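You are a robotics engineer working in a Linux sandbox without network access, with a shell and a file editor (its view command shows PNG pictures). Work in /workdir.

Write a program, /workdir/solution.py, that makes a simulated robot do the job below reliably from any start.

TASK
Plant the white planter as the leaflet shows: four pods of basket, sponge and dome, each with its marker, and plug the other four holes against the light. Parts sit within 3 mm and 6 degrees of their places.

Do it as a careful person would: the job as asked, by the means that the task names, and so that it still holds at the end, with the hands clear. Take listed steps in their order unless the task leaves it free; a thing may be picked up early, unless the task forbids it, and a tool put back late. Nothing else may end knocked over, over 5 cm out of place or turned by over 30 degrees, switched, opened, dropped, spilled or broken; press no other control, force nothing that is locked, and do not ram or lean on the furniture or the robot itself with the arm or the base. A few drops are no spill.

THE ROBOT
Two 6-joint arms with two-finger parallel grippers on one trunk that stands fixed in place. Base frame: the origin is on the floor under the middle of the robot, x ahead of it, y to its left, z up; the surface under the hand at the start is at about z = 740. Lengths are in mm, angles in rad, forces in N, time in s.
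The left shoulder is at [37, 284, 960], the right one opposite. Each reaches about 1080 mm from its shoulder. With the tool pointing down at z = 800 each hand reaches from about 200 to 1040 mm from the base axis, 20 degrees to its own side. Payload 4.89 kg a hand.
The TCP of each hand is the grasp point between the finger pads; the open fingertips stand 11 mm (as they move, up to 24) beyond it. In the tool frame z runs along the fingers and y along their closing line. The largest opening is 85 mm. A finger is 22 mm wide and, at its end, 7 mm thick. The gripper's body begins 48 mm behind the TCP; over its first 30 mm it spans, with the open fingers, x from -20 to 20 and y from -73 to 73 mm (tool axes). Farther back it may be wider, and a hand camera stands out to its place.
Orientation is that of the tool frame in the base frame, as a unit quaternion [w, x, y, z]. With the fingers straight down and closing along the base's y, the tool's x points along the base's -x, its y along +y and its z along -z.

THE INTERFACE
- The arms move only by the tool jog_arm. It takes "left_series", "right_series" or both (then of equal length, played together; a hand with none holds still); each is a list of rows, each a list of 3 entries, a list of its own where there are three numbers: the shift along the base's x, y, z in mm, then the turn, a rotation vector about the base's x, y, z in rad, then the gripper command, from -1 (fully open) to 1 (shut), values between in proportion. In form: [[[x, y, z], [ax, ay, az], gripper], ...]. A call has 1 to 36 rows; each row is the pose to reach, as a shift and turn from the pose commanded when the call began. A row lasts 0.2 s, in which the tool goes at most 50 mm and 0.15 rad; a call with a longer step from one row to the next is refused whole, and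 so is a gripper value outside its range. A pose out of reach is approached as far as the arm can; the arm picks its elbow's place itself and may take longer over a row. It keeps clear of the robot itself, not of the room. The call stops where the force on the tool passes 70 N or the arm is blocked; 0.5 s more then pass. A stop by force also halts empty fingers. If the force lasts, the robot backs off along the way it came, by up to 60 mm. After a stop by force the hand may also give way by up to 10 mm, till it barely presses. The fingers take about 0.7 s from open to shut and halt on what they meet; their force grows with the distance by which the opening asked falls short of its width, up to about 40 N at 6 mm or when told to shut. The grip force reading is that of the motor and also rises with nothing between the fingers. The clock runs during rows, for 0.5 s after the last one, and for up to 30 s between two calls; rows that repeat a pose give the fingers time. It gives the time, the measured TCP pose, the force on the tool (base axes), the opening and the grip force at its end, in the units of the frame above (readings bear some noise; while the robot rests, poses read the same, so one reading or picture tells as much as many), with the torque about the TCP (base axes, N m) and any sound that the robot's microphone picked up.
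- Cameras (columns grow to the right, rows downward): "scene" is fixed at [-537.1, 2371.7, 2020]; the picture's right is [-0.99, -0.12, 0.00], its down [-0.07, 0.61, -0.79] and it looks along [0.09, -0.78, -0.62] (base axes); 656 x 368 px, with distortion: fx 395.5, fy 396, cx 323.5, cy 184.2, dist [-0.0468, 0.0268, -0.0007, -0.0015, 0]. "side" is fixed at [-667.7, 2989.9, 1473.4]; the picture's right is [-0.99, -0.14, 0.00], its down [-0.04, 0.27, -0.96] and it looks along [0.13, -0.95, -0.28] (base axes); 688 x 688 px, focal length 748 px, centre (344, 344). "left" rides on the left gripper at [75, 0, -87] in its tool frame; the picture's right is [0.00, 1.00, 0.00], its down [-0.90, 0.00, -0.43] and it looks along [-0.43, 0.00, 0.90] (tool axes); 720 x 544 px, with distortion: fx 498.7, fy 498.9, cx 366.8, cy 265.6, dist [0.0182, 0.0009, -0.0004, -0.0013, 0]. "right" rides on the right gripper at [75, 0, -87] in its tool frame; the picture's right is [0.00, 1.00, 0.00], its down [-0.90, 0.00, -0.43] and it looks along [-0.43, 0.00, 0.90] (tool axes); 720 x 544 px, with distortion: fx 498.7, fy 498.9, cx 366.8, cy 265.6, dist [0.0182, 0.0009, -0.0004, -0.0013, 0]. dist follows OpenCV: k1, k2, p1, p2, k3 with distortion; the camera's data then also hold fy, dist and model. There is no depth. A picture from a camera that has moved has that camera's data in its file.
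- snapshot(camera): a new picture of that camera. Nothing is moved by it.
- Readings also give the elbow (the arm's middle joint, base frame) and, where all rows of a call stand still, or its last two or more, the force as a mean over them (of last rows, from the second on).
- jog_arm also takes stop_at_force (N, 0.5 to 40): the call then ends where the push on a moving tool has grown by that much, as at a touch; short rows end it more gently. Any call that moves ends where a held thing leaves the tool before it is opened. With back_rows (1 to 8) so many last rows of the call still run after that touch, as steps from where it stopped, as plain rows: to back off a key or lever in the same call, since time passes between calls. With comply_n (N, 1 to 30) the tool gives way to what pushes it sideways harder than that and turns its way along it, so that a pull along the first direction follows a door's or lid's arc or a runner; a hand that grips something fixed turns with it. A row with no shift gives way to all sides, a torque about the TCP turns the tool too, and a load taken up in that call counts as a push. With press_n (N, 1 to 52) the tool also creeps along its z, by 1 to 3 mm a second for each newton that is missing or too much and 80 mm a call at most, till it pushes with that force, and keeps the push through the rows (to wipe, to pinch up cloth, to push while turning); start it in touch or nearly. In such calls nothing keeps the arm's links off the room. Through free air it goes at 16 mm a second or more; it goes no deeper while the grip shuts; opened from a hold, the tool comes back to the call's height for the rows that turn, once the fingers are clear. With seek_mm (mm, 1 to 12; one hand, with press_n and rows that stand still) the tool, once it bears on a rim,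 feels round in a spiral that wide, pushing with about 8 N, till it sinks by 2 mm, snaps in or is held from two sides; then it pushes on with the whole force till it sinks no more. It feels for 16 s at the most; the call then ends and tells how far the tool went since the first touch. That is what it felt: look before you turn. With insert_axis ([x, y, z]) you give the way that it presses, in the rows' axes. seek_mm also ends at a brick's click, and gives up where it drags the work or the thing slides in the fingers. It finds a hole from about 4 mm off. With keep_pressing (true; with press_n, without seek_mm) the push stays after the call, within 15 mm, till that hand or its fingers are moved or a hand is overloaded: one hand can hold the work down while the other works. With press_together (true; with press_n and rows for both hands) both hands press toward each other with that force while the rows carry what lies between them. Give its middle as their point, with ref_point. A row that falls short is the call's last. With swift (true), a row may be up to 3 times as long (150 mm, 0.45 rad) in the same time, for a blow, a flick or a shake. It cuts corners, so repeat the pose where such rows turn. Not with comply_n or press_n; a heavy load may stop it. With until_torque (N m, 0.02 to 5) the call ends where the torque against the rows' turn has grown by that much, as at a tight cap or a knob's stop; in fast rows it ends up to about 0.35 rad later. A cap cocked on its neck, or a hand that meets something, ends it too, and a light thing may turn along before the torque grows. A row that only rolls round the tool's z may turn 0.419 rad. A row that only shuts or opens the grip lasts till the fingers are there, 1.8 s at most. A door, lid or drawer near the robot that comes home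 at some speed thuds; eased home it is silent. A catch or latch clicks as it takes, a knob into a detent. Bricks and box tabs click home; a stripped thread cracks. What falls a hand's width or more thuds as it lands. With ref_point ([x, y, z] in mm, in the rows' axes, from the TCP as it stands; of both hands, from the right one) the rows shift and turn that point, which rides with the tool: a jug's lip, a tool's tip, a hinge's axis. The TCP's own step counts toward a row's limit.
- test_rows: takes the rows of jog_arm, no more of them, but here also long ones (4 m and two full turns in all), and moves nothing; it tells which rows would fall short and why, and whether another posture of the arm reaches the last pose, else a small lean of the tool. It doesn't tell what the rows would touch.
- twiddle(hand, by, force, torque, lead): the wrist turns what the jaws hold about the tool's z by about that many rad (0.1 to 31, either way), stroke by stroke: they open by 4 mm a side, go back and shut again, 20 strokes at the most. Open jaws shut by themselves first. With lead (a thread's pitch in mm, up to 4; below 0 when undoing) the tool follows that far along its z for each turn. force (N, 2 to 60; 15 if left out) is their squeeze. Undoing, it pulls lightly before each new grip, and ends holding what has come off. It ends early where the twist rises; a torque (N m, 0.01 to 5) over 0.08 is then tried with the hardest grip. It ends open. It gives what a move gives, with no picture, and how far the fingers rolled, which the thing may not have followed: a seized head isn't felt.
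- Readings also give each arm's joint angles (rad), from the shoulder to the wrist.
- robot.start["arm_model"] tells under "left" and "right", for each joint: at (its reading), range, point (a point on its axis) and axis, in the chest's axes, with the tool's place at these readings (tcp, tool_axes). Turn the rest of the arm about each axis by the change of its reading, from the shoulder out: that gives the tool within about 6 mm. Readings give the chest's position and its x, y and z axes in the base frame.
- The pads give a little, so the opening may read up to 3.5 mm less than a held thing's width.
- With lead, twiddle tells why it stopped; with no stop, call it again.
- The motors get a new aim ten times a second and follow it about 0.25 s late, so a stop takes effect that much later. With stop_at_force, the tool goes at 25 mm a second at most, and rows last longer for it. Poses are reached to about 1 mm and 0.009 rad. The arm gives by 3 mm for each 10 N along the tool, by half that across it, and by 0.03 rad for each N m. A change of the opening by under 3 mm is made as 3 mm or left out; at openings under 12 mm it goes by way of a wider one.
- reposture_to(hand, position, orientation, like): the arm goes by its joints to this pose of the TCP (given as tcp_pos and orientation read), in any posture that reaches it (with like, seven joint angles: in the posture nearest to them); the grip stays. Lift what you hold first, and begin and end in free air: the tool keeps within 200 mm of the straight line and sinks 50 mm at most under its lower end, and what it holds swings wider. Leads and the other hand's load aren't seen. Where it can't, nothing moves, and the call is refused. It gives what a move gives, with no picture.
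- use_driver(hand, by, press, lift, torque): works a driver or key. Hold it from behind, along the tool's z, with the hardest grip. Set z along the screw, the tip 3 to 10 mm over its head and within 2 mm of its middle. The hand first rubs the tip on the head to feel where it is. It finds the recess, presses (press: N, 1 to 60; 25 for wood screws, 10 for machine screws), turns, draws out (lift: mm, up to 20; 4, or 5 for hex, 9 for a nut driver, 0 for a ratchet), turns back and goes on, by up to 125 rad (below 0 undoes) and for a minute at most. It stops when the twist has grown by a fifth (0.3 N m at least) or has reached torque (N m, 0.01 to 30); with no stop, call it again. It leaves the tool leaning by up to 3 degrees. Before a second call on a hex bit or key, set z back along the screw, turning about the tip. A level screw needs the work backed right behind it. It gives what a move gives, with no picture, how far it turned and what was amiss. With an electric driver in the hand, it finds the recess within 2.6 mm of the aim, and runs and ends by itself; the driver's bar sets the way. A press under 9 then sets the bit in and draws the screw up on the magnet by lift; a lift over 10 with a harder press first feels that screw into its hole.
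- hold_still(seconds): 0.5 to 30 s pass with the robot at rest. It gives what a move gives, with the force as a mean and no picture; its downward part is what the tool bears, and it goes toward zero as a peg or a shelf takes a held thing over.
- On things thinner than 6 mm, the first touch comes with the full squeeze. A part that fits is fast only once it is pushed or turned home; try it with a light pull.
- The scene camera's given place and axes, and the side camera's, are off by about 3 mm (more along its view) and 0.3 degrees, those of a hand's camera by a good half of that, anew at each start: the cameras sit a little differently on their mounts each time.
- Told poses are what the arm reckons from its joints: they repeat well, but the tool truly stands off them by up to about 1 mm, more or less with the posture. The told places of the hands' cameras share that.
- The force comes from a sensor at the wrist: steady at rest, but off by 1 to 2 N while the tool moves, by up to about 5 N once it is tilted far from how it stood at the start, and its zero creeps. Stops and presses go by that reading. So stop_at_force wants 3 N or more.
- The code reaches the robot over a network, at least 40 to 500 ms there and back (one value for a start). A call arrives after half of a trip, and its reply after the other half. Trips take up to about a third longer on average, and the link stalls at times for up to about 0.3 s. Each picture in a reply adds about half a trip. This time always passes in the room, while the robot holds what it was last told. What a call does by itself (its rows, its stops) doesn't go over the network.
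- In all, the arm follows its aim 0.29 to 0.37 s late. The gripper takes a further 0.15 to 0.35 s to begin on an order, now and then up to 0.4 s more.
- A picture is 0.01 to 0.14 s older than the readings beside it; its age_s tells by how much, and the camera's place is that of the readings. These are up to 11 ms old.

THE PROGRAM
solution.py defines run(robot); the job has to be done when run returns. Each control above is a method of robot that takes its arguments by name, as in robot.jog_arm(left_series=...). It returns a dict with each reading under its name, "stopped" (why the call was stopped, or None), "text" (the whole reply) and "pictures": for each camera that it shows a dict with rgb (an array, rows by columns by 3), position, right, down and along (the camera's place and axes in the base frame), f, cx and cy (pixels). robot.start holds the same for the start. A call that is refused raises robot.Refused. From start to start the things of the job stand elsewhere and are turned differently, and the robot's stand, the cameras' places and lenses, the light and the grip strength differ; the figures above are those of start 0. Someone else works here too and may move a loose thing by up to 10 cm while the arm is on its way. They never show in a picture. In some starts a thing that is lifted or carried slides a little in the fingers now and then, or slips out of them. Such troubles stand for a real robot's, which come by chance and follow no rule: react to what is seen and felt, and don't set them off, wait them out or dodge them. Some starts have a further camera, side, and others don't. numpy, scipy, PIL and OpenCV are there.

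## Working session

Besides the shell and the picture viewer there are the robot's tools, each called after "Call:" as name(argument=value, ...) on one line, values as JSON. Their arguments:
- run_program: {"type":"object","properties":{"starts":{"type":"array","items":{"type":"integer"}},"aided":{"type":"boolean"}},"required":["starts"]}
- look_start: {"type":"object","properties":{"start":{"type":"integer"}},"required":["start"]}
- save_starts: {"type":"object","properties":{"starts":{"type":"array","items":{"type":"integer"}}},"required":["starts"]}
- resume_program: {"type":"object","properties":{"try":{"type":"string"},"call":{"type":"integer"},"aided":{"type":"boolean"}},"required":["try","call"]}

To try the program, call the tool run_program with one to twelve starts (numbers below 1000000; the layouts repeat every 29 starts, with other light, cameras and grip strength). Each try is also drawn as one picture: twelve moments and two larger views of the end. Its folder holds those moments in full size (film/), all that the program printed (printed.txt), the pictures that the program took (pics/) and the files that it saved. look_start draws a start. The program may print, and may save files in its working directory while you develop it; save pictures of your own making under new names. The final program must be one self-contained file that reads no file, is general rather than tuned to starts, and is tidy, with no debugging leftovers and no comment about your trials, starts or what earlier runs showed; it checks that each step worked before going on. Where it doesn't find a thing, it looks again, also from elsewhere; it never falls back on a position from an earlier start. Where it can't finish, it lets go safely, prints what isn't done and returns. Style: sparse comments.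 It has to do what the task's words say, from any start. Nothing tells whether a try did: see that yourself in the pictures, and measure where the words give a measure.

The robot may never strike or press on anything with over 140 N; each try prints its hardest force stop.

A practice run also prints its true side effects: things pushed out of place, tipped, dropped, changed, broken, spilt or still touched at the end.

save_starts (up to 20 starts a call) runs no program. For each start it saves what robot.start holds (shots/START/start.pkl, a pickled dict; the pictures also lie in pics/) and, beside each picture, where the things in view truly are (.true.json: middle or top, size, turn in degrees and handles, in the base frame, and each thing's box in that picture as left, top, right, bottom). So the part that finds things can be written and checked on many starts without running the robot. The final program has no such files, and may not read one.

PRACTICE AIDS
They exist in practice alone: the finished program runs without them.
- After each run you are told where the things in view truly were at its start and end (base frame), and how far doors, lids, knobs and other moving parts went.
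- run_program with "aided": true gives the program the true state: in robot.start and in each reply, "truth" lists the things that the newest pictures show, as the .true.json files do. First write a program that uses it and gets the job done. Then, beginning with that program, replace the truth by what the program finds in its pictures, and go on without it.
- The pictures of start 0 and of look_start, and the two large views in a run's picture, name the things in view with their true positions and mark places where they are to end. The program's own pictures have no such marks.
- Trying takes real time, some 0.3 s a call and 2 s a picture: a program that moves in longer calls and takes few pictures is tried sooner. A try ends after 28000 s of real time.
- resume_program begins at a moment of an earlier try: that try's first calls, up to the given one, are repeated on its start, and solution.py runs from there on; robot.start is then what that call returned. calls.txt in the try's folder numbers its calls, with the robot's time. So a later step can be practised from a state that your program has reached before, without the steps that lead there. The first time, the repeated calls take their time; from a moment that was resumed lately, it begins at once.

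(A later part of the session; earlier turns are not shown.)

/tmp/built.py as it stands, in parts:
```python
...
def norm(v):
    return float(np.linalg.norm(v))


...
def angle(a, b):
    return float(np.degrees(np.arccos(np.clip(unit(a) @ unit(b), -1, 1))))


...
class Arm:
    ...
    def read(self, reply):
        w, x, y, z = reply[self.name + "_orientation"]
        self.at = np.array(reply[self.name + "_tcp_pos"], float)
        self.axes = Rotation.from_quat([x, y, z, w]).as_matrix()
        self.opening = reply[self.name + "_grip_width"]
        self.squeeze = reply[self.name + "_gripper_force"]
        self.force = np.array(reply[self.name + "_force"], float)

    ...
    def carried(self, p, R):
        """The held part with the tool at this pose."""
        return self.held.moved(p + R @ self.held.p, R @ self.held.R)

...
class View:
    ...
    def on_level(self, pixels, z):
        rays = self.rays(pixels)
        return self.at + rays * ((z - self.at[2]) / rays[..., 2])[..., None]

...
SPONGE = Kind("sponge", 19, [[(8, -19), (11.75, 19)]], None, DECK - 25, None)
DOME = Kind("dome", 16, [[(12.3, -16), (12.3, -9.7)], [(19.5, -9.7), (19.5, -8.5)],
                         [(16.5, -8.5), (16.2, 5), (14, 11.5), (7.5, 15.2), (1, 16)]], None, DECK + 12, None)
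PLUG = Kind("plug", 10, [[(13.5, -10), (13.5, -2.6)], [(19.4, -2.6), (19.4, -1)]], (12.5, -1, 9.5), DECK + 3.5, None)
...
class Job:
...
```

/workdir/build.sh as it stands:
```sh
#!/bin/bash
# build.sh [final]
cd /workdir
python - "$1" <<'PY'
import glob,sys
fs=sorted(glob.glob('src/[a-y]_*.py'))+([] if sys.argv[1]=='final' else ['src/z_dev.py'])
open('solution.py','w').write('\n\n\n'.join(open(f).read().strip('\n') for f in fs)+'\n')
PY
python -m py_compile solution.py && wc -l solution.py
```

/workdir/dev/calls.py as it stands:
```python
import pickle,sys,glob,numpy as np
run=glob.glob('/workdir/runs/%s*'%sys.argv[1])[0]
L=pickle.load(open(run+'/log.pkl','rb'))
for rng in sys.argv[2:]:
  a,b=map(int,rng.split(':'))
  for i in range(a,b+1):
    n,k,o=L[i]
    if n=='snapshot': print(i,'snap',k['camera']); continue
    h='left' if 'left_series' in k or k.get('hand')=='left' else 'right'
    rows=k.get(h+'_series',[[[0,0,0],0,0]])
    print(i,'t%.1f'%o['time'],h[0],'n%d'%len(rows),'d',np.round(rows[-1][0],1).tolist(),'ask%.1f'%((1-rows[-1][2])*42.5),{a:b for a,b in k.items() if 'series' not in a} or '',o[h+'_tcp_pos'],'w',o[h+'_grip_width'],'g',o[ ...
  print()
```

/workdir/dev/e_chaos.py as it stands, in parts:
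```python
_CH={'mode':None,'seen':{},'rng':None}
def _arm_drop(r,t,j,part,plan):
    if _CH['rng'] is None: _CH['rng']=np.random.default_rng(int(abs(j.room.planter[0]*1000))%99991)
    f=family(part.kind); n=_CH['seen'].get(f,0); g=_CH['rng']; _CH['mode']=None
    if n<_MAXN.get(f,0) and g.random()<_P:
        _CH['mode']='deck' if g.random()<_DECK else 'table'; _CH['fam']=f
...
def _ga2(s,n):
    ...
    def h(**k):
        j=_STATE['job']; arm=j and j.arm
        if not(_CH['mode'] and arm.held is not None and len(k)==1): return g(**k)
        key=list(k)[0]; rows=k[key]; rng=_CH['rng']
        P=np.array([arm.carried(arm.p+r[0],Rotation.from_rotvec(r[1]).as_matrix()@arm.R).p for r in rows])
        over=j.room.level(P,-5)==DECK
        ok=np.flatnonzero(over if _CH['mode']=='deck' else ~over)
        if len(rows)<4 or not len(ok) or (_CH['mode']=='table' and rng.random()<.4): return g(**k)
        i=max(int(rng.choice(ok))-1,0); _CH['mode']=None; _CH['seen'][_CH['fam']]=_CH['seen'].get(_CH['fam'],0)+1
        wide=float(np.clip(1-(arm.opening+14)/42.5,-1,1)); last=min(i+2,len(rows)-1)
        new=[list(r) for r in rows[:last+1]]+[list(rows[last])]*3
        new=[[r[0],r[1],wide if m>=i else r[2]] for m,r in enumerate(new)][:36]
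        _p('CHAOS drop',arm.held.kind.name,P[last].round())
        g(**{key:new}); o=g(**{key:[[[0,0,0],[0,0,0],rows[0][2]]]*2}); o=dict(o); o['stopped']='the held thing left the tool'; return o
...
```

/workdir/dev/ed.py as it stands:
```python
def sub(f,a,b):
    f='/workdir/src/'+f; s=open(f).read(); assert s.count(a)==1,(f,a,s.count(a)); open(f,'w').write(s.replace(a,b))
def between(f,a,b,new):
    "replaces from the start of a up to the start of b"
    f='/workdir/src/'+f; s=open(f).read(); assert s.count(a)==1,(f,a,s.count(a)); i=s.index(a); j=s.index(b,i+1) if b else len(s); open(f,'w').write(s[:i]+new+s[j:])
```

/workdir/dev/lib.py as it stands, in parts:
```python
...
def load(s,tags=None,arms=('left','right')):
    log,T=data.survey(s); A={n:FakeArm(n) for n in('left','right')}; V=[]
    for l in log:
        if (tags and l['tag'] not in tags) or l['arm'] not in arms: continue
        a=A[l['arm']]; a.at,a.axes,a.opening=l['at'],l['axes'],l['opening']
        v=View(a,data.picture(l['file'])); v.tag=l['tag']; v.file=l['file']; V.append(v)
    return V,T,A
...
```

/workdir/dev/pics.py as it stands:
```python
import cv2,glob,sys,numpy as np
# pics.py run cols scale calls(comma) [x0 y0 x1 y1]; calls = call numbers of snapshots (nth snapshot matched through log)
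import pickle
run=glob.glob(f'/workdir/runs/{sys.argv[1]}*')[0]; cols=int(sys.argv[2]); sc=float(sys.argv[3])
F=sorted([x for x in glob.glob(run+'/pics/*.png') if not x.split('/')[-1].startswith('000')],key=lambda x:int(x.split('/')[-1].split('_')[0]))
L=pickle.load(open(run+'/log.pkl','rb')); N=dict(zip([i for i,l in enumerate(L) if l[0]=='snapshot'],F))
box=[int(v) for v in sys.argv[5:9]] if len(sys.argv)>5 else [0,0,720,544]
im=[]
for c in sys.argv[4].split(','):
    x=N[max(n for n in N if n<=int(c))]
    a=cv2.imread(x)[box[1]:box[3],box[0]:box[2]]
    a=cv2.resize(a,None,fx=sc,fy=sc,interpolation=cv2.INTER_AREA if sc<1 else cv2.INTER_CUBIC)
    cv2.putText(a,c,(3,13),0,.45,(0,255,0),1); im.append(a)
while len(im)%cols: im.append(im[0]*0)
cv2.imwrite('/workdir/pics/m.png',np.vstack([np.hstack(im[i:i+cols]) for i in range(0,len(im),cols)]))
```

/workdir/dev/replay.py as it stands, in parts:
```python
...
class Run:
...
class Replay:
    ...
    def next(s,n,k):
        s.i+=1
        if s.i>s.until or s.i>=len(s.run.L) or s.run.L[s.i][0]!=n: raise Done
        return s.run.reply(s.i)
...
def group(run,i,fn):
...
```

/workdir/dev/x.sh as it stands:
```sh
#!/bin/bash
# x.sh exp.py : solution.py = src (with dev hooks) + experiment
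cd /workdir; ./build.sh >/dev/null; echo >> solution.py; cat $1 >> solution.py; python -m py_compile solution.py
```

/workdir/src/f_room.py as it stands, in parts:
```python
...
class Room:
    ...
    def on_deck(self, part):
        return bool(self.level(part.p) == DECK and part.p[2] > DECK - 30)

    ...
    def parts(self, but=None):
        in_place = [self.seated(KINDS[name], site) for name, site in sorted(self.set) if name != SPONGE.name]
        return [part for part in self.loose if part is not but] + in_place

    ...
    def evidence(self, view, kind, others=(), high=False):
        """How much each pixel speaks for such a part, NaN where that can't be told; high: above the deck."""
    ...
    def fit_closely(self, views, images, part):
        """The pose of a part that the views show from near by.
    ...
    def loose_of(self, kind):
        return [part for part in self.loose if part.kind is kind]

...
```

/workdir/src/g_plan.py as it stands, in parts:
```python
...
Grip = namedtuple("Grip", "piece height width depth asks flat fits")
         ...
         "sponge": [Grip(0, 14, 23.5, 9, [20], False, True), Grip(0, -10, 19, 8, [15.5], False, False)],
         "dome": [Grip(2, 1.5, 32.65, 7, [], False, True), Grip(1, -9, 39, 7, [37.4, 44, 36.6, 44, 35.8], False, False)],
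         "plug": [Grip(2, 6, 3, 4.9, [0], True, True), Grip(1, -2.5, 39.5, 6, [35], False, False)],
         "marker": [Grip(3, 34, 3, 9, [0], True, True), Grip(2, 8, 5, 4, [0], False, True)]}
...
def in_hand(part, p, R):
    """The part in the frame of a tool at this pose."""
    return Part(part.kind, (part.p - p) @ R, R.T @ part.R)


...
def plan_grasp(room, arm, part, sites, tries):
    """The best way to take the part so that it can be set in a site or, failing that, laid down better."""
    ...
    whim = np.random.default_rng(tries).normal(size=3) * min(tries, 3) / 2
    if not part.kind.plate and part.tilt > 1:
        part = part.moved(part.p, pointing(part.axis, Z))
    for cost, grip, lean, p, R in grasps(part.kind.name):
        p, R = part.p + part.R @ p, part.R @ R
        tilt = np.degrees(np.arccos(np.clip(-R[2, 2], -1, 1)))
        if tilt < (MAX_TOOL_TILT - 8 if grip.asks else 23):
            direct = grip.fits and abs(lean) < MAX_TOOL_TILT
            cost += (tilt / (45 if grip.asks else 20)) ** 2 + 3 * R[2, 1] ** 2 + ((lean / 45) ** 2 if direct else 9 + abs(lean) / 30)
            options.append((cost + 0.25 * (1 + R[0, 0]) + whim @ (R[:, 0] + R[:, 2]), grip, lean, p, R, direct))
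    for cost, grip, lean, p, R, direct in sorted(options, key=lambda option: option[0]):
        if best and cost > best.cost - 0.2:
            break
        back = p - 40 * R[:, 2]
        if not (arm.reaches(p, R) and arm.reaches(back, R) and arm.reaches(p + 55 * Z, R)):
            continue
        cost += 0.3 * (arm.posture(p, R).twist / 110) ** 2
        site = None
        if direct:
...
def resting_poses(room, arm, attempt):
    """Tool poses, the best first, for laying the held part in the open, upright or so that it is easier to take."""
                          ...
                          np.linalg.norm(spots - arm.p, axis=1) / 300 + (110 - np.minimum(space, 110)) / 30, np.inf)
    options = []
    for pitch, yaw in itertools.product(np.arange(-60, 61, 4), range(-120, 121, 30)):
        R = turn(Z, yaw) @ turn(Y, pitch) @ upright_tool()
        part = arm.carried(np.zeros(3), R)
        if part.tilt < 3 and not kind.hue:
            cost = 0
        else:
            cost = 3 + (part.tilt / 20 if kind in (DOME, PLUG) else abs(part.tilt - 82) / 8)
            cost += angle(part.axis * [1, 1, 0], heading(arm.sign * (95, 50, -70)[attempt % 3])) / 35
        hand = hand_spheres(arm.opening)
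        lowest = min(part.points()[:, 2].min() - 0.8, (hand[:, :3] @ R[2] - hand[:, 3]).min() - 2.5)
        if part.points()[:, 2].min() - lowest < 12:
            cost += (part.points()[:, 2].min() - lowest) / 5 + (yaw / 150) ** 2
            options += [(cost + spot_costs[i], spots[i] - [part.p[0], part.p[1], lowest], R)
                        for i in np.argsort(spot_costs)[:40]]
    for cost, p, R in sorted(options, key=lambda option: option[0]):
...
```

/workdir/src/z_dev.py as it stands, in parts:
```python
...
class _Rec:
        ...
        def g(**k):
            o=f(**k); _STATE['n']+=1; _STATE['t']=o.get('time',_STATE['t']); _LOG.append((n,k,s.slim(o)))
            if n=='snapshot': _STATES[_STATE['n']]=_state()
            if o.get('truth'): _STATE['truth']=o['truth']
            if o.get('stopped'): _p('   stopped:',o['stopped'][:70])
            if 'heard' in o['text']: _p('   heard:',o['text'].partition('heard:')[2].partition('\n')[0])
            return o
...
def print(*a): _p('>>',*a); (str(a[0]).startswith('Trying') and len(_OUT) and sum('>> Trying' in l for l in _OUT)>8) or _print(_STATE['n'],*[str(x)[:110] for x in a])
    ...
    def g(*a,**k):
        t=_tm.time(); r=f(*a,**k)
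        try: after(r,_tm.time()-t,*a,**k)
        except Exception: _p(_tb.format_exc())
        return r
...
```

```bash
cd /workdir; python dev/sum.py 029 | cut -c1-170; grep "rims" runs/029*/dev.txt | cut -c1-130 | head -40
```

```text
== 029_start129
[69 177] CHAOS drop basket [494.  36. 879.]
[78 200] look_around left [460.  68. 832.] NEW bask(495,38 t2 m0.22)
[78 200] searched basket [494.  36. 879.] 230 lacking 0
[86 228] examine basket [638.6, 160.2, 764.0] t0 az0 m0.17 
[86 228] plan c0.6 w41.5 open56 tool tilt 0 lean 0 twist 12 site 4 0.6s
[89 235] >> Trying again: the basket is no longer where it was
[89 235] searched basket [639. 160. 764.] 230 lacking 0
[122 324] CHAOS drop basket [433. -38. 879.]
[131 350] look_around left [433. -38. 879.] NEW bask(433,-36 t3 m0.22)
[131 350] searched basket [433. -38. 879.] 230 lacking 0
[139 378]   rims basket [432.5, -37.6, 811.0] t1 az132 m0.25 0.82 1s  | true d[0.5, -0.6, 1.0] t0 y136
[139 378] examine basket [432.3, -37.3, 810.5] t0 az0 m0.25  | true d[0.3, -0.3, 0.5] t0 y136
[149 407] >> Trying again: the basket is no longer where it was
[155 423] look_around left [639. 160. 764.] NEW bask(705,210 t0 m0.15)
[155 423] searched basket [639. 160. 764.] 230 lacking 0
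[192 518] CHAOS drop sponge [427. 106. 874.]
   (1 looks, nothing new)
[201 541] searched sponge [426. 106. 874.] 230 lacking 0
[214 576] held [-0.1 -0.1 -2.9] rot0.3 | true-prior(tool) [-1.4, 0.0, -0.1] t0/0
[214 576] CHAOS drop sponge [494.  37. 884.]
[223 598] in_place sponge 3 False 0.05 
[223 598] in_place sponge 4 False 0.08 
[223 598] in_place sponge 7 False 0.01 
   (1 looks, nothing new)
[229 613] in_place sponge 3 False 0.05 
[229 613] in_place sponge 4 False 0.03 
[229 613] in_place sponge 7 False 0.03 
   (1 looks, nothing new)
[235 629] in_place sponge 3 False 0.02 
[235 629] in_place sponge 4 False 0.02 
[235 629] in_place sponge 7 False 0.04 
   (6 looks, nothing new)
[269 712] searched sponge [494.  36. 884.] 230 lacking 1
[318 839] in_place sponge 7 False 0.06 
   (1 looks, nothing new)
[324 854] in_place sponge 7 False 0.02 
   (1 looks, nothing new)
[330 870] in_place sponge 7 False 0.07 
   (20 looks, nothing new)
[470 1231] searched sponge [464. -11. 832.] inf lacking 1
[476 1247] in_place sponge 7 False 0.05 
   (1 looks, nothing new)
[482 1261] in_place sponge 7 False 0.02 
   (1 looks, nothing new)
[488 1277] in_place sponge 7 False 0.03 
   (21 looks, nothing new)
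[632 1654] searched sponge [464. -11. 832.] inf lacking 1
[648 1704] >> Trying again: the dome slipped out of the fingers
[655 1719] look_around right [ 389. -244.  820.] NEW dome(376,-245 t0 m0.08)
[655 1719] searched dome [ 389. -244.  820.] 230 lacking 0
[668 1755] CHAOS drop dome [433. -38. 871.]
[677 1779] in_place dome 0 False 0.42 
[677 1779] in_place dome 3 False 0.04 
[677 1779] look_around right [432. -38. 871.] NEW spon(403,258 t47 m0.57)
[677 1779] searched dome [432. -38. 871.] 230 lacking 0
[681 1800] examine dome [544.9, -243.7, 765.0] t0 az0 m0.10  | true d[-0.1, -0.7, 0.0] t0 y-92
[681 1800] plan c0.2 w32.65 open32 tool tilt 0 lean 0 twist -5 site 3 0.2s
[686 1814] >> Trying again: the dome was not gripped
[688 1818] searched dome [ 545. -244.  765.] 230 lacking 0
[729 1922] in_place dome 0 False 0.78  | true d[0.3, -0.0, 0.0] t0 y148
[733 1932] in_place dome 4 False 0.76  | true d[0.6, 0.1, 0.0] t0 y-60
[753 1983] CHAOS drop plug [411. -60. 923.]
[761 2002] look_around right [410. -60. 922.] NEW plug(432,-108 t9 m0.28)
[761 2002] searched plug [410. -60. 922.] 230 lacking 0
[767 2030] examine plug [433.5, -108.9, 833.6] t178 az42 m0.19  | true d[0.5, 0.1, 1.6] t180 y41
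[767 2030] plan c20.5 w39.5 open54 tool tilt 2 lean 180 twist 18 site None 17.0s
[772 2064] >> Trying again: the plug was not gripped
[774 2068] searched plug [ 433. -109.  837.] 230 lacking 0
[786 2113] CHAOS drop plug [ 426. -148.  881.]
   (1 looks, nothing new)
[795 2134] searched plug [ 426. -148.  881.] 230 lacking 0
[802 2163] examine plug [436.5, -110.2, 832.4] t172 az-38 m0.25  | true d[0.5, -0.2, 0.4] t180 y15
[802 2163] plan None 21.1s
[802 2163] >> Trying again: there is no way to take the plug
[802 2163] searched plug [ 436. -110.  835.] 230 lacking 0
[857 2335] >> Trying again: the plug slipped out of the fingers
[863 2347] look_around right [496. -34. 865.] NEW plug(491,-34 t164 m0.43)
[863 2347] searched plug [496. -34. 865.] 230 lacking 0
[976 2681] held [ 0. -0.  0.] rot0.0 | true-prior(tool) [0.3, 0.3, 0.3] t0/0
[978 2685] deck [0.04 0.03 0.  ] 2
[978 2685] >> Trying again: the planter is no longer where it was
[986 2707] searched plug [ 422. -300.  768.] 230 lacking 0
[1027 2809] CHAOS drop basil marker [430.  88. 898.]
[1035 2831] look_around right [462.  80. 832.] NEW basi(428,87 t0 m0.11)
[1035 2831] searched basil marker [430.  88. 898.] 230 lacking 0
[1046 2865] CHAOS drop basil marker [429.  88. 950.]
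   (1 looks, nothing new)
[1054 2882] searched basil marker [429.  88. 949.] 230 lacking 0
[1142 3118] >> Not done: the sponge at hole 8
[1142 3118] >> Not done: the dome at hole 8
[1142 3118] end real 1428s cpu 343s
[78 200]   rims basket [495.1, 38.8, 810.2] t3 az-143 m0.22 0.8 1s  | true d[2.1, 0.8, 0.2] t0 y61
[82 217]   rims basket [493.7, 37.0, 810.8] t1 az75 m0.20 0.82 1s  | true d[0.7, -1.0, 0.8] t0 y61
[131 350]   rims basket [433.8, -36.6, 810.3] t3 az-180 m0.22 0.79 2s  | true d[1.8, 0.4, 0.3] t0 y136
[137 372]   rims basket [432.4, -37.3, 811.2] t1 az151 m0.31 0.81 2s  | true d[0.4, -0.3, 1.2] t0 y136
[139 378]   rims basket [432.5, -37.6, 811.0] t1 az132 m0.25 0.82 1s  | true d[0.5, -0.6, 1.0] t0 y136
[677 1779]   rims dome [431.7, -38.9, 839.2] t159 az132 m0.61 0.39 1s  | true d[-0.3, -0.9, -4.8] t0 y-60
[761 2002]   rims plug [432.9, -108.6, 837.2] t10 az142 m0.28 0.7 2s  | true d[-0.1, 0.4, 5.2] t180 y41
[765 2024]   rims plug [433.0, -108.7, 833.0] t173 az27 m0.18 0.87 1s  | true d[0.0, 0.3, 1.0] t180 y41
[767 2030]   rims plug [433.5, -108.9, 833.6] t178 az42 m0.19 0.83 1s  | true d[0.5, 0.1, 1.6] t180 y41
[778 2076]   rims plug [433.2, -109.1, 833.5] t175 az7 m0.12 0.9 1s  | true d[0.2, -0.1, 1.5] t180 y41
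[780 2082]   rims plug [433.4, -109.1, 833.4] t175 az2 m0.17 0.87 2s  | true d[0.4, -0.1, 1.4] t180 y41
[795 2134]   rims plug [436.0, -109.8, 835.4] t8 az180 m0.25 0.75 1s  | true d[-0.0, 0.2, 3.4] t180 y15
[800 2157]   rims plug [436.0, -109.8, 832.6] t171 az-40 m0.26 0.81 1s  | true d[-0.0, 0.2, 0.6] t180 y15
[802 2163]   rims plug [436.5, -110.2, 832.4] t172 az-38 m0.25 0.79 2s  | true d[0.5, -0.2, 0.4] t180 y15
[863 2347]   rims plug [491.8, -34.1, 837.0] t164 az-151 m0.43 0.54 2s 
[867 2370]   rims plug [492.9, -34.7, 840.9] t14 az16 m0.29 0.74 1s 
[869 2376]   rims plug [492.8, -35.0, 840.9] t14 az15 m0.26 0.73 2s 
[871 2385]   rims plug [493.0, -34.9, 840.9] t14 az14 m0.28 0.73 2s 
[892 2442]   rims plug [436.5, -109.9, 833.3] t174 az6 m0.15 0.86 1s  | true d[0.5, 0.1, 1.3] t180 y15
[894 2448]   rims plug [436.5, -110.0, 833.3] t175 az12 m0.17 0.87 2s  | true d[0.5, -0.0, 1.3] t180 y15
```

```bash
cd /workdir; awk -F'[][ ]' '($2>=636 && $2<=650) || ($2>=869 && $2<=1000)' runs/029*/dev.txt | grep -v "rims\|look_around" | cut -c1-140; python dev/calls.py 029 643:648 682:687 | cut -c1-150
```

```text
[636 1666] deck [ 0.12 -0.52  0.09] 346
[636 1666] in_place basket 0 True 0.9  | true d[0.4, -0.6, 0.5] t0 y-118
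[636 1666] in_place sponge 0 True 0.9  | true d[-0.6, 0.4, 0.0] t0 y88
[636 1666] in_place basket 3 True 0.96  | true d[-0.5, -0.7, 0.5] t0 y61
[636 1666] in_place sponge 3 True 0.96 
[636 1666] in_place basket 4 True 0.96  | true d[0.7, -1.4, 0.5] t0 y136
[636 1666] in_place sponge 4 True 0.96  | true d[-0.3, -1.4, 0.0] t0 y43
[642 1684] examine dome [389.8, -245.0, 765.0] t0 az0 m0.11  | true d[0.8, 0.0, 0.0] t0 y135
[642 1684] plan c0.2 w32.65 open32 tool tilt 0 lean 0 twist -7 site 4 1.0s
[648 1704] >> Trying again: the dome slipped out of the fingers
[871 2385] examine plug [493.0, -34.9, 840.9] t14 az14 m0.28 
[871 2385] plan c1.2 w3 open24 tool tilt 14 lean 0 twist -99 site 5 0.2s
[879 2411] took ask0.0 w2.4 f25.9 [ 0.2 -0.  25.8]
[882 2419] held [ 0.  0. -0.] rot0.0 
[884 2423] deck [-0.16  0.26  0.01] 47
[886 2428]    stopped: stopped in row 9 (right hand): the force on the tool changed by as muc
[886 2428] release plug [496.3, -34.0, 837.1] t0 az-55 m0.00 F [0.2, 0.1, 1.5] w2.4
[894 2448] examine plug [436.5, -110.0, 833.3] t175 az12 m0.17  | true d[0.5, -0.0, 1.3] t180 y15
[894 2448] plan c18.2 w39.5 open54 tool tilt 5 lean 170 twist -13 site None 11.6s
[900 2476] took ask35.0 w39.1 f17.4 [-5.   0.  22.5]
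[902 2485] release plug [422.1, -300.0, 764.5] t126 az-59 m0.00 F [0.9, -3.2, 0.7] w39.1
[912 2508] examine plug [427.1, -307.9, 759.9] t176 az-61 m0.12  | true d[0.1, 0.1, 0.9] t176 y-53
[912 2508] plan c16.0 w39.5 open54 tool tilt 14 lean 170 twist -47 site None 0.6s
[919 2526] took ask35.0 w38.8 f18.2 [ 0.6 -0.  19. ]
[922 2537] release plug [422.3, -300.0, 767.0] t110 az-60 m0.00 F [1.3, -5.2, 0.1] w38.8
[932 2562] examine plug [433.4, -320.6, 760.1] t177 az132 m0.20  | true d[0.4, -0.6, 1.1] t176 y112
[932 2562] plan c15.4 w39.5 open54 tool tilt 9 lean 170 twist 62 site None 0.3s
[940 2584] took ask35.0 w39.1 f18.4 [ 0.3  0.  19.1]
[942 2590]    stopped: stopped in row 10 (right hand): the force on the tool changed by as mu
[942 2590] release plug [447.1, -299.7, 760.3] t170 az60 m0.00 F [0.1, 0.4, 2.1] w39.1
[950 2610] examine plug [439.1, -301.1, 758.8] t154 az7 m0.15  | true d[0.1, -1.1, 0.8] t151 y109
[950 2610] plan c15.8 w39.5 open54 tool tilt 44 lean 110 twist 5 site None 0.7s
[957 2631] took ask35.0 w39.1 f17.7 [-6.9 -0.  18.1]
[959 2640] release plug [421.9, -299.9, 767.9] t66 az-60 m0.00 F [0.5, -2.7, 0.2] w39.1
[967 2658] examine plug [411.0, -282.8, 759.0] t0 az0 m0.06  | true d[-0.0, -0.8, 0.0] t0 y13
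[967 2658] plan c1.0 w3 open24 tool tilt 0 lean 0 twist 15 site 6 0.2s
[974 2677] took ask0.0 w2.4 f26.4 [ 0.4 -0.  25.5]
[976 2681] held [ 0. -0.  0.] rot0.0 | true-prior(tool) [0.3, 0.3, 0.3] t0/0
[978 2685] deck [0.04 0.03 0.  ] 2
[978 2685] >> Trying again: the planter is no longer where it was
[980 2695] release plug [447.1, -300.1, 759.5] t0 az-7 m0.00 F [-0.9, 0.2, 1.5] w2.4
[986 2707] deck [ 1.3  -3.48  1.71] 381
[986 2707] searched plug [ 422. -300.  768.] 230 lacking 0
[990 2718] examine plug [446.4, -300.5, 759.0] t0 az0 m0.08  | true d[0.4, -0.5, 0.0] t0 y0
[990 2718] plan c0.2 w3 open24 tool tilt 0 lean 0 twist -0 site 6 0.2s
[998 2739] took ask0.0 w2.4 f25.8 [ 0.4 -0.  25.7]
[1000 2743] held [-0. -0.  0.] rot0.0 | true-prior(tool) [0.6, -0.2, 0.3] t0/0
643 t1689.0 r n2 d [0.0, 0.0, 0.0] ask32.4  [396.1, -279.7, 861.6] w 32.6 g 0.1 F [-0.8, 0.8, 2.2]  
644 t1694.6 r n23 d [-6.3, 34.8, -38.3] ask32.6  [390.1, -245.1, 822.8] w 32.6 g 0.1 F [-0.5, 0.1, 1.6]  
645 snap right
646 t1697.1 r n4 d [-0.3, 0.5, -19.6] ask32.6  [390.0, -245.2, 803.7] w 32.6 g 0.0 F [-0.3, 0.1, 1.1]  
647 t1700.5 r n12 d [-0.2, 0.6, -20.5] ask32.6 {'stop_at_force': 8} [389.8, -244.8, 783.8] w 33.3 g 1.2 F [-0.6, -0.3, 2.8]  
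648 t1703.7 r n11 d [0.0, 0.0, 55.0] ask32.6  [389.3, -244.5, 838.5] w 33.3 g 0.2 F [-0.3, 0.0, 0.6]  

682 t1803.4 r n2 d [0.0, 0.0, 0.0] ask32.4  [518.2, -221.0, 861.4] w 32.6 g 0.1 F [-0.3, -2.6, 0.4]  
683 t1807.0 r n13 d [26.8, -22.7, -38.2] ask32.6  [544.9, -244.2, 822.7] w 32.6 g 0.0 F [-0.6, 0.2, 1.5]  
684 snap right
685 t1809.5 r n4 d [0.1, 0.3, -19.5] ask32.6  [544.9, -243.9, 803.5] w 32.6 g 0.1 F [-0.5, 0.2, 1.5]  
686 t1813.7 r n12 d [0.1, 0.0, -20.3] ask32.6 {'stop_at_force': 8} [544.8, -242.8, 783.3] w 42.5 g 0.2 F [-0.1, -0.3, 1.6]  
687 t1815.5 r n2 d [0.0, 0.0, 0.0] ask52.5  [544.7, -242.8, 783.6] w 52.7 g 0.1 F [-0.3, -0.1, 2.0]  
```

```bash
cd /workdir; python - <<'E'
import pickle,numpy as np
L=pickle.load(open('runs/029_start129/log.pkl','rb'))
n,k,o=L[686]; print([round(r[2],4) for r in k['right_series']],L[685][1]['right_series'][-1][2]); print(o['text'][-700:])
E
python dev/calls.py 029 649:650 695:703| cut -c1-150; python dev/pics.py 029 4 0.46 645,650,684,690,879,884,894,978
```

```text
[0.2329, 0.2329, 0.2329, 0.2329, 0.2329, 0.2329, 0.2329, 0.2329, 0.2329, 0.2329, 0.2329, 0.2329] 0.2329411764705882
.001, 0.0, 1.0, 0.0]
left_force: [-0.2, 0.0, -0.5]
left_torque: [0.01, 0.0, 0.0]
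left_grip_width: 84.7
left_gripper_force: 0.1
left_joint angles: [-0.38, -0.38, 0.0, 1.932, 1.552, 1.571, -0.38]
left_elbow: [-84.0, 355.0, 1355.1]
right_tcp_pos: [544.8, -242.8, 783.3]
right_orientation: [-0.001, -0.002, 1.0, -0.004]
right_force: [-0.1, -0.3, 1.6]
right_torque: [0.06, 0.0, 0.0]
right_grip_width: 42.5
right_gripper_force: 0.2
right_joint angles: [0.091, 0.426, 0.0, 2.107, 2.531, 1.578, 0.087]
right_elbow: [234.0, -397.0, 1347.0]
right joints allow a turn about the tool's z of: [2.967, -3.142]
chest position: [0.1, 0.1, 960.0]
chest axes: [[1.0, 0.0, -0.0001], [0.0, 1.0, 0.0], [0.0001, 0.0, 1.0]]
649 t1705.8 r n5 d [-46.1, 0.1, 103.3] ask85.0  [343.2, -243.8, 941.3] w 84.7 g 0.1 F [-1.1, -0.4, 0.8]  
650 snap right

695 snap right
696 t1837.4 r n4 d [0.5, -0.1, -19.7] ask32.3  [617.6, -246.0, 803.0] w 32.0 g 0.0 F [-0.7, 0.0, 1.8]  
697 t1840.6 r n11 d [-0.4, -0.1, -19.8] ask32.3 {'stop_at_force': 8} [617.0, -246.4, 784.3] w 33.3 g 2.4 F [-0.5, 0.0, 5.2]  
698 t1843.8 r n11 d [0.0, 0.0, 55.0] ask32.3  [616.8, -246.3, 838.6] w 33.3 g 2.5 F [-0.7, 0.4, 1.0]  
699 t1846.7 r n8 d [-40.0, 160.0, 85.6] ask32.3  [576.6, -86.2, 924.3] w 33.3 g 2.1 F [-0.3, -0.1, 0.8]  
700 snap right
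701 t1849.8 r n7 d [-83.7, 123.5, -34.0] ask32.3  [493.4, 37.7, 889.8] w 33.3 g 2.3 F [-0.8, -0.4, 0.8]  
702 snap right
703 t1852.7 r n6 d [-0.3, -0.5, -17.5] ask32.3 {'stop_at_force': 6} [493.1, 37.0, 873.0] w 33.3 g 2.3 F [-0.7, -0.1, 1.3]  
```

View /workdir/pics/m.png

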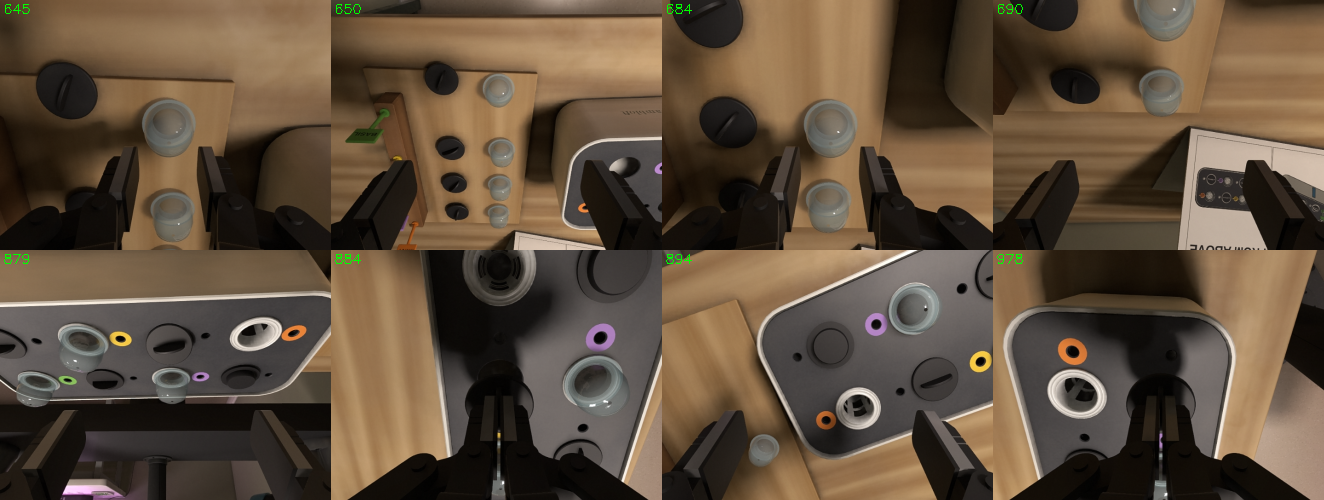

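```bash
cd /workdir/dev; python - <<'E'
from ed import *
sub('g_plan.py','''Grip(1, -2.5, 39.5, 6, [35], False, False)],''','''Grip(1, -2.5, 39.5, 6, [35], False, False),
                  Grip(0, -7.5, 27, 2.8, [23], False, False)],''')
sub('g_plan.py','''            cost += (tilt / (45 if grip.asks else 20)) ** 2 + 3 * R[2, 1] ** 2 + ((lean / 45) ** 2 if direct else 9 + abs(lean) / 30)
''','''            cost += (tilt / (45 if grip.asks else 20)) ** 2 + 3 * R[2, 1] ** 2
            cost += (lean / 45) ** 2 if direct else 9 + abs(lean) / 30 + 4 * (part.kind is PLUG and abs(lean) > 130)
''')
sub('g_plan.py','''cost = 3 + (part.tilt / 20 if kind in (DOME, PLUG) else abs(part.tilt - 82) / 8)''','''cost = 3 + {DOME.name: part.tilt / 20, PLUG.name: part.tilt / 7}.get(kind.name, abs(part.tilt - 82) / 8)''')
sub('g_plan.py','Grip(2, 1.5, 32.65, 7','Grip(2, 1.5, 32.55, 7')
E
cat >> e_chaos.py <<'E'
_se=Job.search
Job.search=lambda j,kind,start,reach:None if kind is SPONGE and reach>999 and _CH['seen'].get('sponge') else _se(j,kind,start,reach)
E
cat > t39.py <<'E'
from replay import *
run=Run('029')
for i in (894,912,932,950):
    j,V,ks=group(run,i,'examine'); r=j.room; arm=j.arm; arm.p,arm.R=V[-1].tool; arm.opening=85
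    tgt=V[0].on_level(V[0].middle-[0,61],835 if i==894 else 757); part=min(r.loose_of(PLUG),key=lambda q:norm(q.p-tgt))
    f=r.fit_closely(V,[r.evidence(v,PLUG,r.parts(but=part)) for v in V],part); r.loose.remove(part); r.loose.append(f)
    t0=time.time(); p=plan_grasp(r,arm,f,[6],0)
    print(i,f.p.round(),f.tilt,p and (round(p.cost,1),p.grip.width,angle(p.R[:,2],-Z),angle(p.R[:,2],-f.axis)),time.time()-t0)
    if p:
        arm.held=in_hand(f,p.p,p.R); arm.p,arm.R=p.p+55*Z,p.R; arm.opening=p.grip.width; r.loose.remove(f)
        for a in range(3):
            q,R=next(resting_poses(r,arm,a)); c=arm.carried(q,R); print('   ',c.p.round(),round(c.tilt))
E
python t39.py
```

```text
894 [ 437. -110.  833.] 174.78063307126226 (np.float64(16.7), 27, 44.78254788073067, 130.0) 2.1680033206939697
    [ 422. -300.  771.] 82
    [ 422. -300.  771.] 82
    [ 522. -325.  771.] 82
912 [ 427. -308.  760.] 175.8220792249721 (np.float64(16.9), 39.5, 54.174611081143716, 130.0) 0.6713669300079346
    [ 422. -300.  771.] 82
    [ 422. -300.  771.] 82
    [ 422. -300.  771.] 82
932 [ 433. -321.  760.] 176.94628245004756 (np.float64(16.5), 39.5, 47.24952327473562, 130.0) 0.2933664321899414
    [ 422. -300.  771.] 82
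    [ 422. -300.  771.] 82
    [ 422. -300.  771.] 82
950 [ 439. -301.  759.] 153.5176551734226 (np.float64(15.8), 39.5, 43.52530793447424, 110.0) 0.36835718154907227
    [ 422. -300.  769.] 66
    [ 422. -300.  769.] 66
    [ 422. -300.  769.] 66
```

```bash
cd /workdir; sed -i 's/^_P=.*/_P=.65; _DECK=.9; _MAXN=dict(basket=2,sponge=1,dome=3,plug=2,marker=3)/' dev/e_chaos.py; python - <<'E'
s=open('/workdir/dev/e_chaos.py').read()
s=s.replace("i=max(int(rng.choice(ok))-1,0);","i=max(int(rng.choice(ok[:max(len(ok)*2//3,1)]))-1,0);")
s=s.replace("if n<_MAXN.get(f,0) and g.random()<_P:","if n<_MAXN.get(f,0) and g.random()<_P and not j.room.on_deck(part):")
open('/workdir/dev/e_chaos.py','w').write(s)
E
dev/x.sh dev/e_chaos.py
```

```text
(no output)
```

Call:
run_program(starts=[136,131], aided=true)

```text
start 136: the program ran to its end; ended at 3969 s after 1706 calls; force stops 0; side effects: none; picture: runs/030_start136/film.png
truly, at the start (base frame, mm): white planter middle [501.0, -23.0, 787.0], turned -31.0 degrees; pod basket middle [335.0, 196.0, 755.0], turned 128.0 degrees; sown peat sponge middle [371.0, 272.0, 768.0], turned -13.0 degrees; pod dome middle [391.0, -314.0, 765.0], turned -86.0 degrees; hole plug middle [391.0, -368.0, 759.0], turned -89.0 degrees; pod basket middle [473.0, 201.0, 773.0], turned -90.0 degrees; sown peat sponge middle [473.0, 276.0, 768.0], turned -90.0 degrees; pod dome middle [452.0, -281.0, 765.0], turned -153.0 degrees; hole plug middle [463.0, -366.0, 759.0], turned -64.0 degrees; pod basket middle [545.0, 201.0, 773.0], turned -90.0 degrees; sown peat sponge middle [545.0, 276.0, 768.0], turned -90.0 degrees; pod dome middle [530.0, -274.0, 765.0], turned -77.0 degrees; hole plug middle [535.0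, -364.0, 759.0], turned -39.0 degrees; pod basket middle [617.0, 201.0, 773.0], turned -90.0 degrees; sown peat sponge middle [617.0, 276.0, 768.0], turned -90.0 degrees; pod dome middle [595.0, -237.0, 760.0], turned -74.0 degrees
truly, at the end (base frame, mm): white planter middle [501.0, -23.0, 787.0], turned -31.0 degrees; pod basket middle [602.0, -45.0, 810.0], turned -49.0 degrees; sown peat sponge middle [602.0, -44.0, 807.0], turned -125.0 degrees; pod dome middle [382.0, 11.0, 844.0], turned -33.0 degrees; hole plug middle [568.0, -100.0, 835.0], turned 150.0 degrees; pod basket middle [383.0, 10.0, 810.0], turned -120.0 degrees; sown peat sponge middle [383.0, 10.0, 807.0], turned -122.0 degrees; pod dome middle [505.0, -62.0, 844.0], turned -126.0 degrees; hole plug middle [539.0, -9.0, 835.0], turned -31.0 degrees; dill marker middle [504.0, 13.0, 847.0], turned -28.0 degrees; pod basket middle [477.0, 29.0, 810.0], turned -132.0 degrees; sown peat sponge middle [477.0, 28.0, 807.0], turned -122.0 degrees; pod dome middle [478.0, 29.0, 844.0], turned -22.0 degrees; hole plug middle [445.0, -26.0, 835.0], turned -31.0 degrees; thyme marker middle [514.0, -30.0, 837.0], turned 47.0 degrees; pod basket middle [506.0, -62.0, 810.0], turned -108.0 degrees
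90 Trying again: the basket slipped out of the fingers
181 Trying again: the sponge slipped out of the fingers
306 Trying again: the planter is no longer where it was
378 Trying again: the dome slipped out of the fingers
464 Trying again: the plug slipped out of the fingers
507 Trying again: the plug slipped out of the fingers
574 Trying again: the basil marker slipped out of the fingers
595 Trying again: the basil marker is no longer where it was
ABORT

start 131: the program ran to its end; ended at 4442 s after 1611 calls; force stops 0; side effects: none; picture: runs/030_start131/film.png
truly, at the start (base frame, mm): white planter middle [683.0, 22.0, 787.0], turned -117.0 degrees; pod basket middle [551.0, 251.0, 773.0], turned -90.0 degrees; sown peat sponge middle [486.0, 302.0, 750.0], turned -72.0 degrees; pod dome middle [551.0, -244.0, 765.0], turned -90.0 degrees; hole plug middle [551.0, -317.0, 759.0], turned -90.0 degrees; basil marker middle [551.0, -384.0, 794.0], turned -90.0 degrees; pod basket middle [623.0, 251.0, 773.0], turned -90.0 degrees; sown peat sponge middle [581.0, 381.0, 750.0], turned 1.0 degrees; pod dome middle [612.0, -210.0, 765.0], turned 48.0 degrees; hole plug middle [623.0, -317.0, 759.0], turned -65.0 degrees; dill marker middle [623.0, -384.0, 794.0], turned -90.0 degrees; pod basket middle [695.0, 251.0, 773.0], turned -90.0 degrees; sown peat sponge middle [654.0, 381.0, 750.0], turned 17.0 degrees; pod dome middle [695.0, -244.0, 765.0], turned -90.0 degrees; hole plug middle [695.0, -317.0, 759.0], turned -40.0 degrees; thyme marker middle [695.0, -384.0, 794.0], turned -90.0 degrees
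truly, at the end (base frame, mm): white planter middle [683.0, 23.0, 787.0], turned -117.0 degrees; pod basket middle [709.0, 143.0, 810.0], turned -103.0 degrees; sown peat sponge middle [733.0, 50.0, 807.0], turned 138.0 degrees; pod dome middle [709.0, 143.0, 844.0], turned 23.0 degrees; hole plug middle [675.0, 78.0, 835.0], turned 63.0 degrees; basil marker middle [663.0, 4.0, 837.0], turned 160.0 degrees; pod basket middle [733.0, 50.0, 810.0], turned 169.0 degrees; sown peat sponge middle [643.0, 15.0, 807.0], turned -121.0 degrees; pod dome middle [642.0, 15.0, 844.0], turned 86.0 degrees; hole plug middle [611.0, -49.0, 835.0], turned 63.0 degrees; dill marker middle [718.0, 22.0, 847.0], turned -117.0 degrees; pod basket middle [643.0, 15.0, 810.0], turned -89.0 degrees; sown peat sponge middle [667.0, -79.0, 807.0], turned -51.0 degrees; pod dome middle [667.0, -78.0, 844.0], turned -74.0 degrees; thyme marker middle [629.0, -13.0, 847.0], turned -117.0 degrees; pod basket middle [667.0, -78.0, 810.0], turned -117.0 degrees
52 Trying again: the basket slipped out of the fingers
80 Trying again: the basket slipped out of the fingers
167 Trying again: the sponge slipped out of the fingers
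282 Trying again: the dome slipped out of the fingers
354 Trying again: the dome slipped out of the fingers
397 Trying again: the dome slipped out of the fingers
452 Trying again: the dome did not go into its hole
623 Trying again: the dome did not go into its hole
1611 Set but not confirmed: the dome at hole 5
1611 Not done: the basil marker at hole 1
```

```bash
cd /workdir; python dev/sum.py 030 | grep -v "lacking 0\|in_place sponge" | cut -c1-150
```

```text
== 030_start131
[50 138] CHAOS drop basket [709. 144. 879.]
[59 161] look_around left [720.  95. 832.] NEW bask(710,142 t7 m0.21)
[78 216] CHAOS drop basket [643.  15. 914.]
[87 239] look_around left [643.  15. 914.] NEW bask(623,144 t75 m0.10)
[165 439] CHAOS drop sponge [709. 144. 874.]
   (1 looks, nothing new)
[280 736] CHAOS drop dome [668. -78. 891.]
[289 759] in_place dome 0 False 0.63 
[289 759] in_place dome 3 False 0.02 
[289 759] in_place dome 4 False 0.0 
[289 759] in_place dome 7 False 0.26 
   (1 looks, nothing new)
[295 783] in_place dome 0 False 0.47 
[295 783] in_place dome 3 False 0.11 
[295 783] in_place dome 4 False 0.0 
[295 783] in_place dome 7 False 0.13 
   (3 looks, nothing new)
[316 850] in_place dome 0 False 0.21 
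[316 850] in_place dome 3 False 0.63 
[316 850] in_place dome 4 False 0.05 
[316 850] in_place dome 7 False 0.55 
   (5 looks, nothing new)
[340 918] searched dome [668. -78. 891.] 230 lacking 1
[352 952] CHAOS drop dome [668. -78. 891.]
[361 974] in_place dome 0 False 0.54 
[361 974] in_place dome 3 False 0.01 
[361 974] in_place dome 4 False 0.0 
[361 974] in_place dome 7 False 0.13  | true d[-7.7, 25.8, -5.0] t8 y69
[361 974] look_around right [647. -49. 832.] NEW dome(673,-102 t2 m0.47)
[361 974] searched dome [668. -78. 891.] 230 lacking 1
[395 1076] CHAOS drop dome [668. -78. 871.]
[404 1099] in_place dome 0 False 0.57 
[404 1099] in_place dome 3 False 0.02 
   (1 looks, nothing new)
[404 1099] searched dome [667. -77. 872.] 230 lacking 1
[450 1223] deck [-0.03 -0.02 -0.02] 53
[451 1225]    stopped: the force on the tool changed by as muc
[452 1227] >> Trying again: the dome did not go into its hole
[467 1264] in_place dome 0 False 0.12 
[467 1264] in_place dome 3 False 0.38 
[467 1264] look_around right [719.  94. 832.] NEW dome(770,-149 t0 m0.00)
[476 1300] in_place dome 0 False 0.49 
[476 1300] in_place dome 3 False 0.31 
   (3 looks, nothing new)
[497 1364] in_place dome 0 False 0.48 
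[497 1364] in_place dome 3 False 0.03 
   (6 looks, nothing new)
[529 1456] searched dome [708. 144. 844.] 230 lacking 1
[556 1527] in_place dome 0 False 0.52 
   (1 looks, nothing new)
[562 1551] in_place dome 0 False 0.21 
   (1 looks, nothing new)
[568 1578] look_around right [646. -48. 832.] NEW dome(650,-36 t110 m0.30)
[579 1624] examine dome [650.3, -37.1, 849.1] t110 az-110 m0.35  | true d[0.3, 0.9, 0.1] t110 y2
[621 1733] deck [-0.33  0.19  0.03] 48
[622 1736]    stopped: the force on the tool changed by as muc
[623 1737] >> Trying again: the dome did not go into its hole
[662 1834] in_place dome 0 False 0.63  | true d[-0.7, 0.4, -4.0] t14 y-54
[666 1842] in_place dome 0 False 0.44  | true d[-0.7, 0.4, -4.0] t14 y-54
[672 1857] look_around right [708. 143. 832.] NEW dome(708,143 t157 m0.47)
[680 1893]   rims dome [711.6, 142.6, 850.8] t8 az-102 m0.33 0.76 2s  | true d[2.6, -0.4, 2.8] t14 y-54
[683 1904]   rims dome [708.8, 145.3, 852.7] t13 az138 m0.47 0.6 2s  | true d[-0.2, 2.3, 4.7] t14 y-54
[683 1904] >> Trying again: the dome is no longer where it was
[689 1922] in_place dome 0 False 0.58  | true d[-0.1, 0.9, -4.0] t14 y-54
   (1 looks, nothing new)
[695 1948] in_place dome 0 False 0.51  | true d[-0.1, 1.0, -4.0] t14 y-54
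   (3 looks, nothing new)
[716 2013] in_place dome 0 False 0.52  | true d[-0.2, 1.1, -4.0] t14 y-54
   (6 looks, nothing new)
[748 2105] searched dome [708. 144. 841.] 230 lacking 1
[754 2120] in_place dome 0 False 0.52  | true d[-0.2, 1.2, -4.0] t14 y-54
   (1 looks, nothing new)
[760 2146] look_around left [708. 144. 841.] NEW dome(708,143 t159 m0.49)
[769 2189] examine dome [710.7, 142.0, 851.8] t11 az-97 m0.43  | true d[1.7, -1.0, 3.8] t14 y-54
[769 2189] plan c0.2 w32.55 open32 tool tilt 11 lean 0 twist 54 site 0 0.2s
[774 2209]    stopped: the force on the tool changed by as muc
[774 2209] >> Trying again: the fingers met something on the way to the dome
[786 2245] examine dome [708.7, 144.7, 848.8] t11 az138 m0.31  | true d[0.7, 2.7, 0.8] t13 y-55
[812 2313] in_place dome 7 False 0.76  | true d[0.7, 0.0, 0.0] t0 y-74
[850 2409] CHAOS drop plug [612. -77. 884.]
[858 2428] look_around right [646. -48. 832.] NEW plug(536,-267 t0 m0.08)
[871 2458] CHAOS drop plug [610. -49. 884.]
[879 2477] look_around right [646. -48. 832.] NEW plug(595,-87 t8 m0.37)
[945 2646] deck [ 0.26  0.15 -0.05] 56
[946 2649]    stopped: the force on the tool changed by as muc
[947 2650] >> Trying again: the plug did not go into its hole
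[982 2732] deck [0.08 0.17 0.  ] 46
[983 2734]    stopped: the force on the tool changed by as muc
[984 2736] >> Trying again: the plug did not go into its hole
[1029 2856] CHAOS drop basil marker [663.  -1. 950.]
   (9 looks, nothing new)
[1093 3026] searched basil marker [663.  -1. 950.] 230 lacking 1
   (21 looks, nothing new)
[1247 3446] searched basil marker [663.  -1. 950.] inf lacking 1
   (21 looks, nothing new)
[1402 3867] searched basil marker [663.  -1. 950.] inf lacking 1
[1417 3905] CHAOS drop dill marker [702. -63. 951.]
[1425 3924] look_around right [646. -48. 832.] NEW dill(806,-144 t94 m0.13)
[1455 4007] CHAOS drop dill marker [ 597. -269.  811.]
[1464 4028] look_around right [ 597. -269.  812.] NEW dill(602,-288 t94 m0.25)
[1528 4201] examine mint m [767.6, -382.9, 794.0] t0 az0 m0.19 sunk 
[1528 4201] plan c0.9 w3 open24 tool tilt 0 lean 0 twist 99 site 7 0.4s
[1532 4214] >> Trying again: the mint marker is no longer where it was
[1538 4230] examine mint m [767.6, -383.0, 794.0] t0 az0 m0.20 sunk 
[1538 4230] plan c0.4 w3 open24 tool tilt 0 lean 0 twist 99 site 7 0.1s
[1542 4242] >> Trying again: the mint marker is no longer where it was
[1548 4258] examine mint m [767.6, -383.1, 794.0] t0 az0 m0.21 sunk 
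[1548 4258] plan c1.9 w3 open24 tool tilt 0 lean 0 twist 99 site 7 0.2s
[1552 4270] >> Trying again: the mint marker is no longer where it was
[1595 4381] in_place dome 4 False 0.76  | true d[1.2, 0.2, 0.0] t0 y86
[1599 4392] in_place dome 4 False 0.77  | true d[1.2, 0.2, 0.0] t0 y86
   (1 looks, nothing new)
[1605 4408] in_place dome 7 False 0.77  | true d[0.2, 0.1, 0.0] t0 y-74
[1611 4442] >> Set but not confirmed: the dome at hole 5
[1611 4442] >> Not done: the basil marker at hole 1
[1611 4442] end real 2132s cpu 540s
== 030_start136
[88 197] CHAOS drop basket [506. -63. 913.]
[97 216] look_around left [506. -62. 913.] NEW bask(521,-23 t3 m0.35)
[179 416] CHAOS drop sponge [382.  11. 880.]
[188 435] look_around left [432.  18. 832.] NEW spon(308,98 t73 m0.20)
[304 698] held [-0.  0. -0.] rot0.0 | true-prior(tool) [1.8, 0.8, 0.4] t0/0
[306 702] deck [ 0.22 -0.15 -0.01] 6
[306 702] >> Trying again: the planter is no longer where it was
[376 860] CHAOS drop dome [478.  29. 892.]
[385 880] look_around right [434.  19. 832.] NEW dome(469,-40 t3 m0.32)
[462 1064] CHAOS drop plug [535. -36. 925.]
[470 1080] look_around right [571. -64. 832.] NEW plug(531,-87 t5 m0.44)
[505 1176] CHAOS drop plug [445. -26. 884.]
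[513 1192] look_around right [433.  18. 832.] NEW plug(454,-74 t10 m0.48)
[572 1334] CHAOS drop basil marker [410.  -5. 950.]
   (1 looks, nothing new)
[586 1365] look_around right [410.  -5. 950.] NEW basi(377,-62 t94 m0.46)
[595 1389] >> Trying again: the basil marker is no longer where it was
[602 1406] look_around right [377. -62. 751.] NEW basi(372,-59 t81 m0.30)
[611 1429] >> Trying again: the basil marker is no longer where it was
   (8 looks, nothing new)
[666 1563] searched basil marker [372. -60. 750.] 230 lacking 1
   (25 looks, nothing new)
[854 1994] searched basil marker [372. -60. 750.] inf lacking 1
   (25 looks, nothing new)
[1041 2421] searched basil marker [372. -60. 750.] inf lacking 1
[1053 2451] CHAOS drop dill marker [ 465. -388.  848.]
[1062 2469] look_around right [ 465. -389.  848.] NEW dill(475,-376 t94 m0.11)
[1116 2594] CHAOS drop thyme marker [532. -79. 924.]
[1124 2610] look_around right [569. -63. 832.] NEW thym(550,-66 t94 m0.56)
[1133 2638] >> Trying again: the thyme marker is no longer where it was
   (1 looks, nothing new)
[1149 2681] >> Trying again: the thyme marker is no longer where it was
   (9 looks, nothing new)
[1211 2837] searched thyme marker [551. -66. 837.] 230 lacking 1
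[1218 2852] look_around left [571. -64. 832.] NEW thym(513,-29 t94 m0.50)
[1229 2884] >> Trying again: the thyme marker is no longer where it was
   (1 looks, nothing new)
[1241 2914] look_around right [570. -63. 832.] NEW basi(351,-52 t94 m0.47)
   (8 looks, nothing new)
[1300 3047] searched thyme marker [514. -29. 837.] 230 lacking 1
[1306 3060] look_around left [514. -29. 837.] NEW thym(514,-30 t94 m0.39)
[1317 3092] >> Trying again: the thyme marker is no longer where it was
   (10 looks, nothing new)
[1387 3251] searched thyme marker [515. -31. 837.] 230 lacking 1
   (25 looks, nothing new)
[1570 3663] searched thyme marker [515. -31. 837.] inf lacking 1
   (19 looks, nothing new)
[1706 3969] end real 1886s cpu 412s
```

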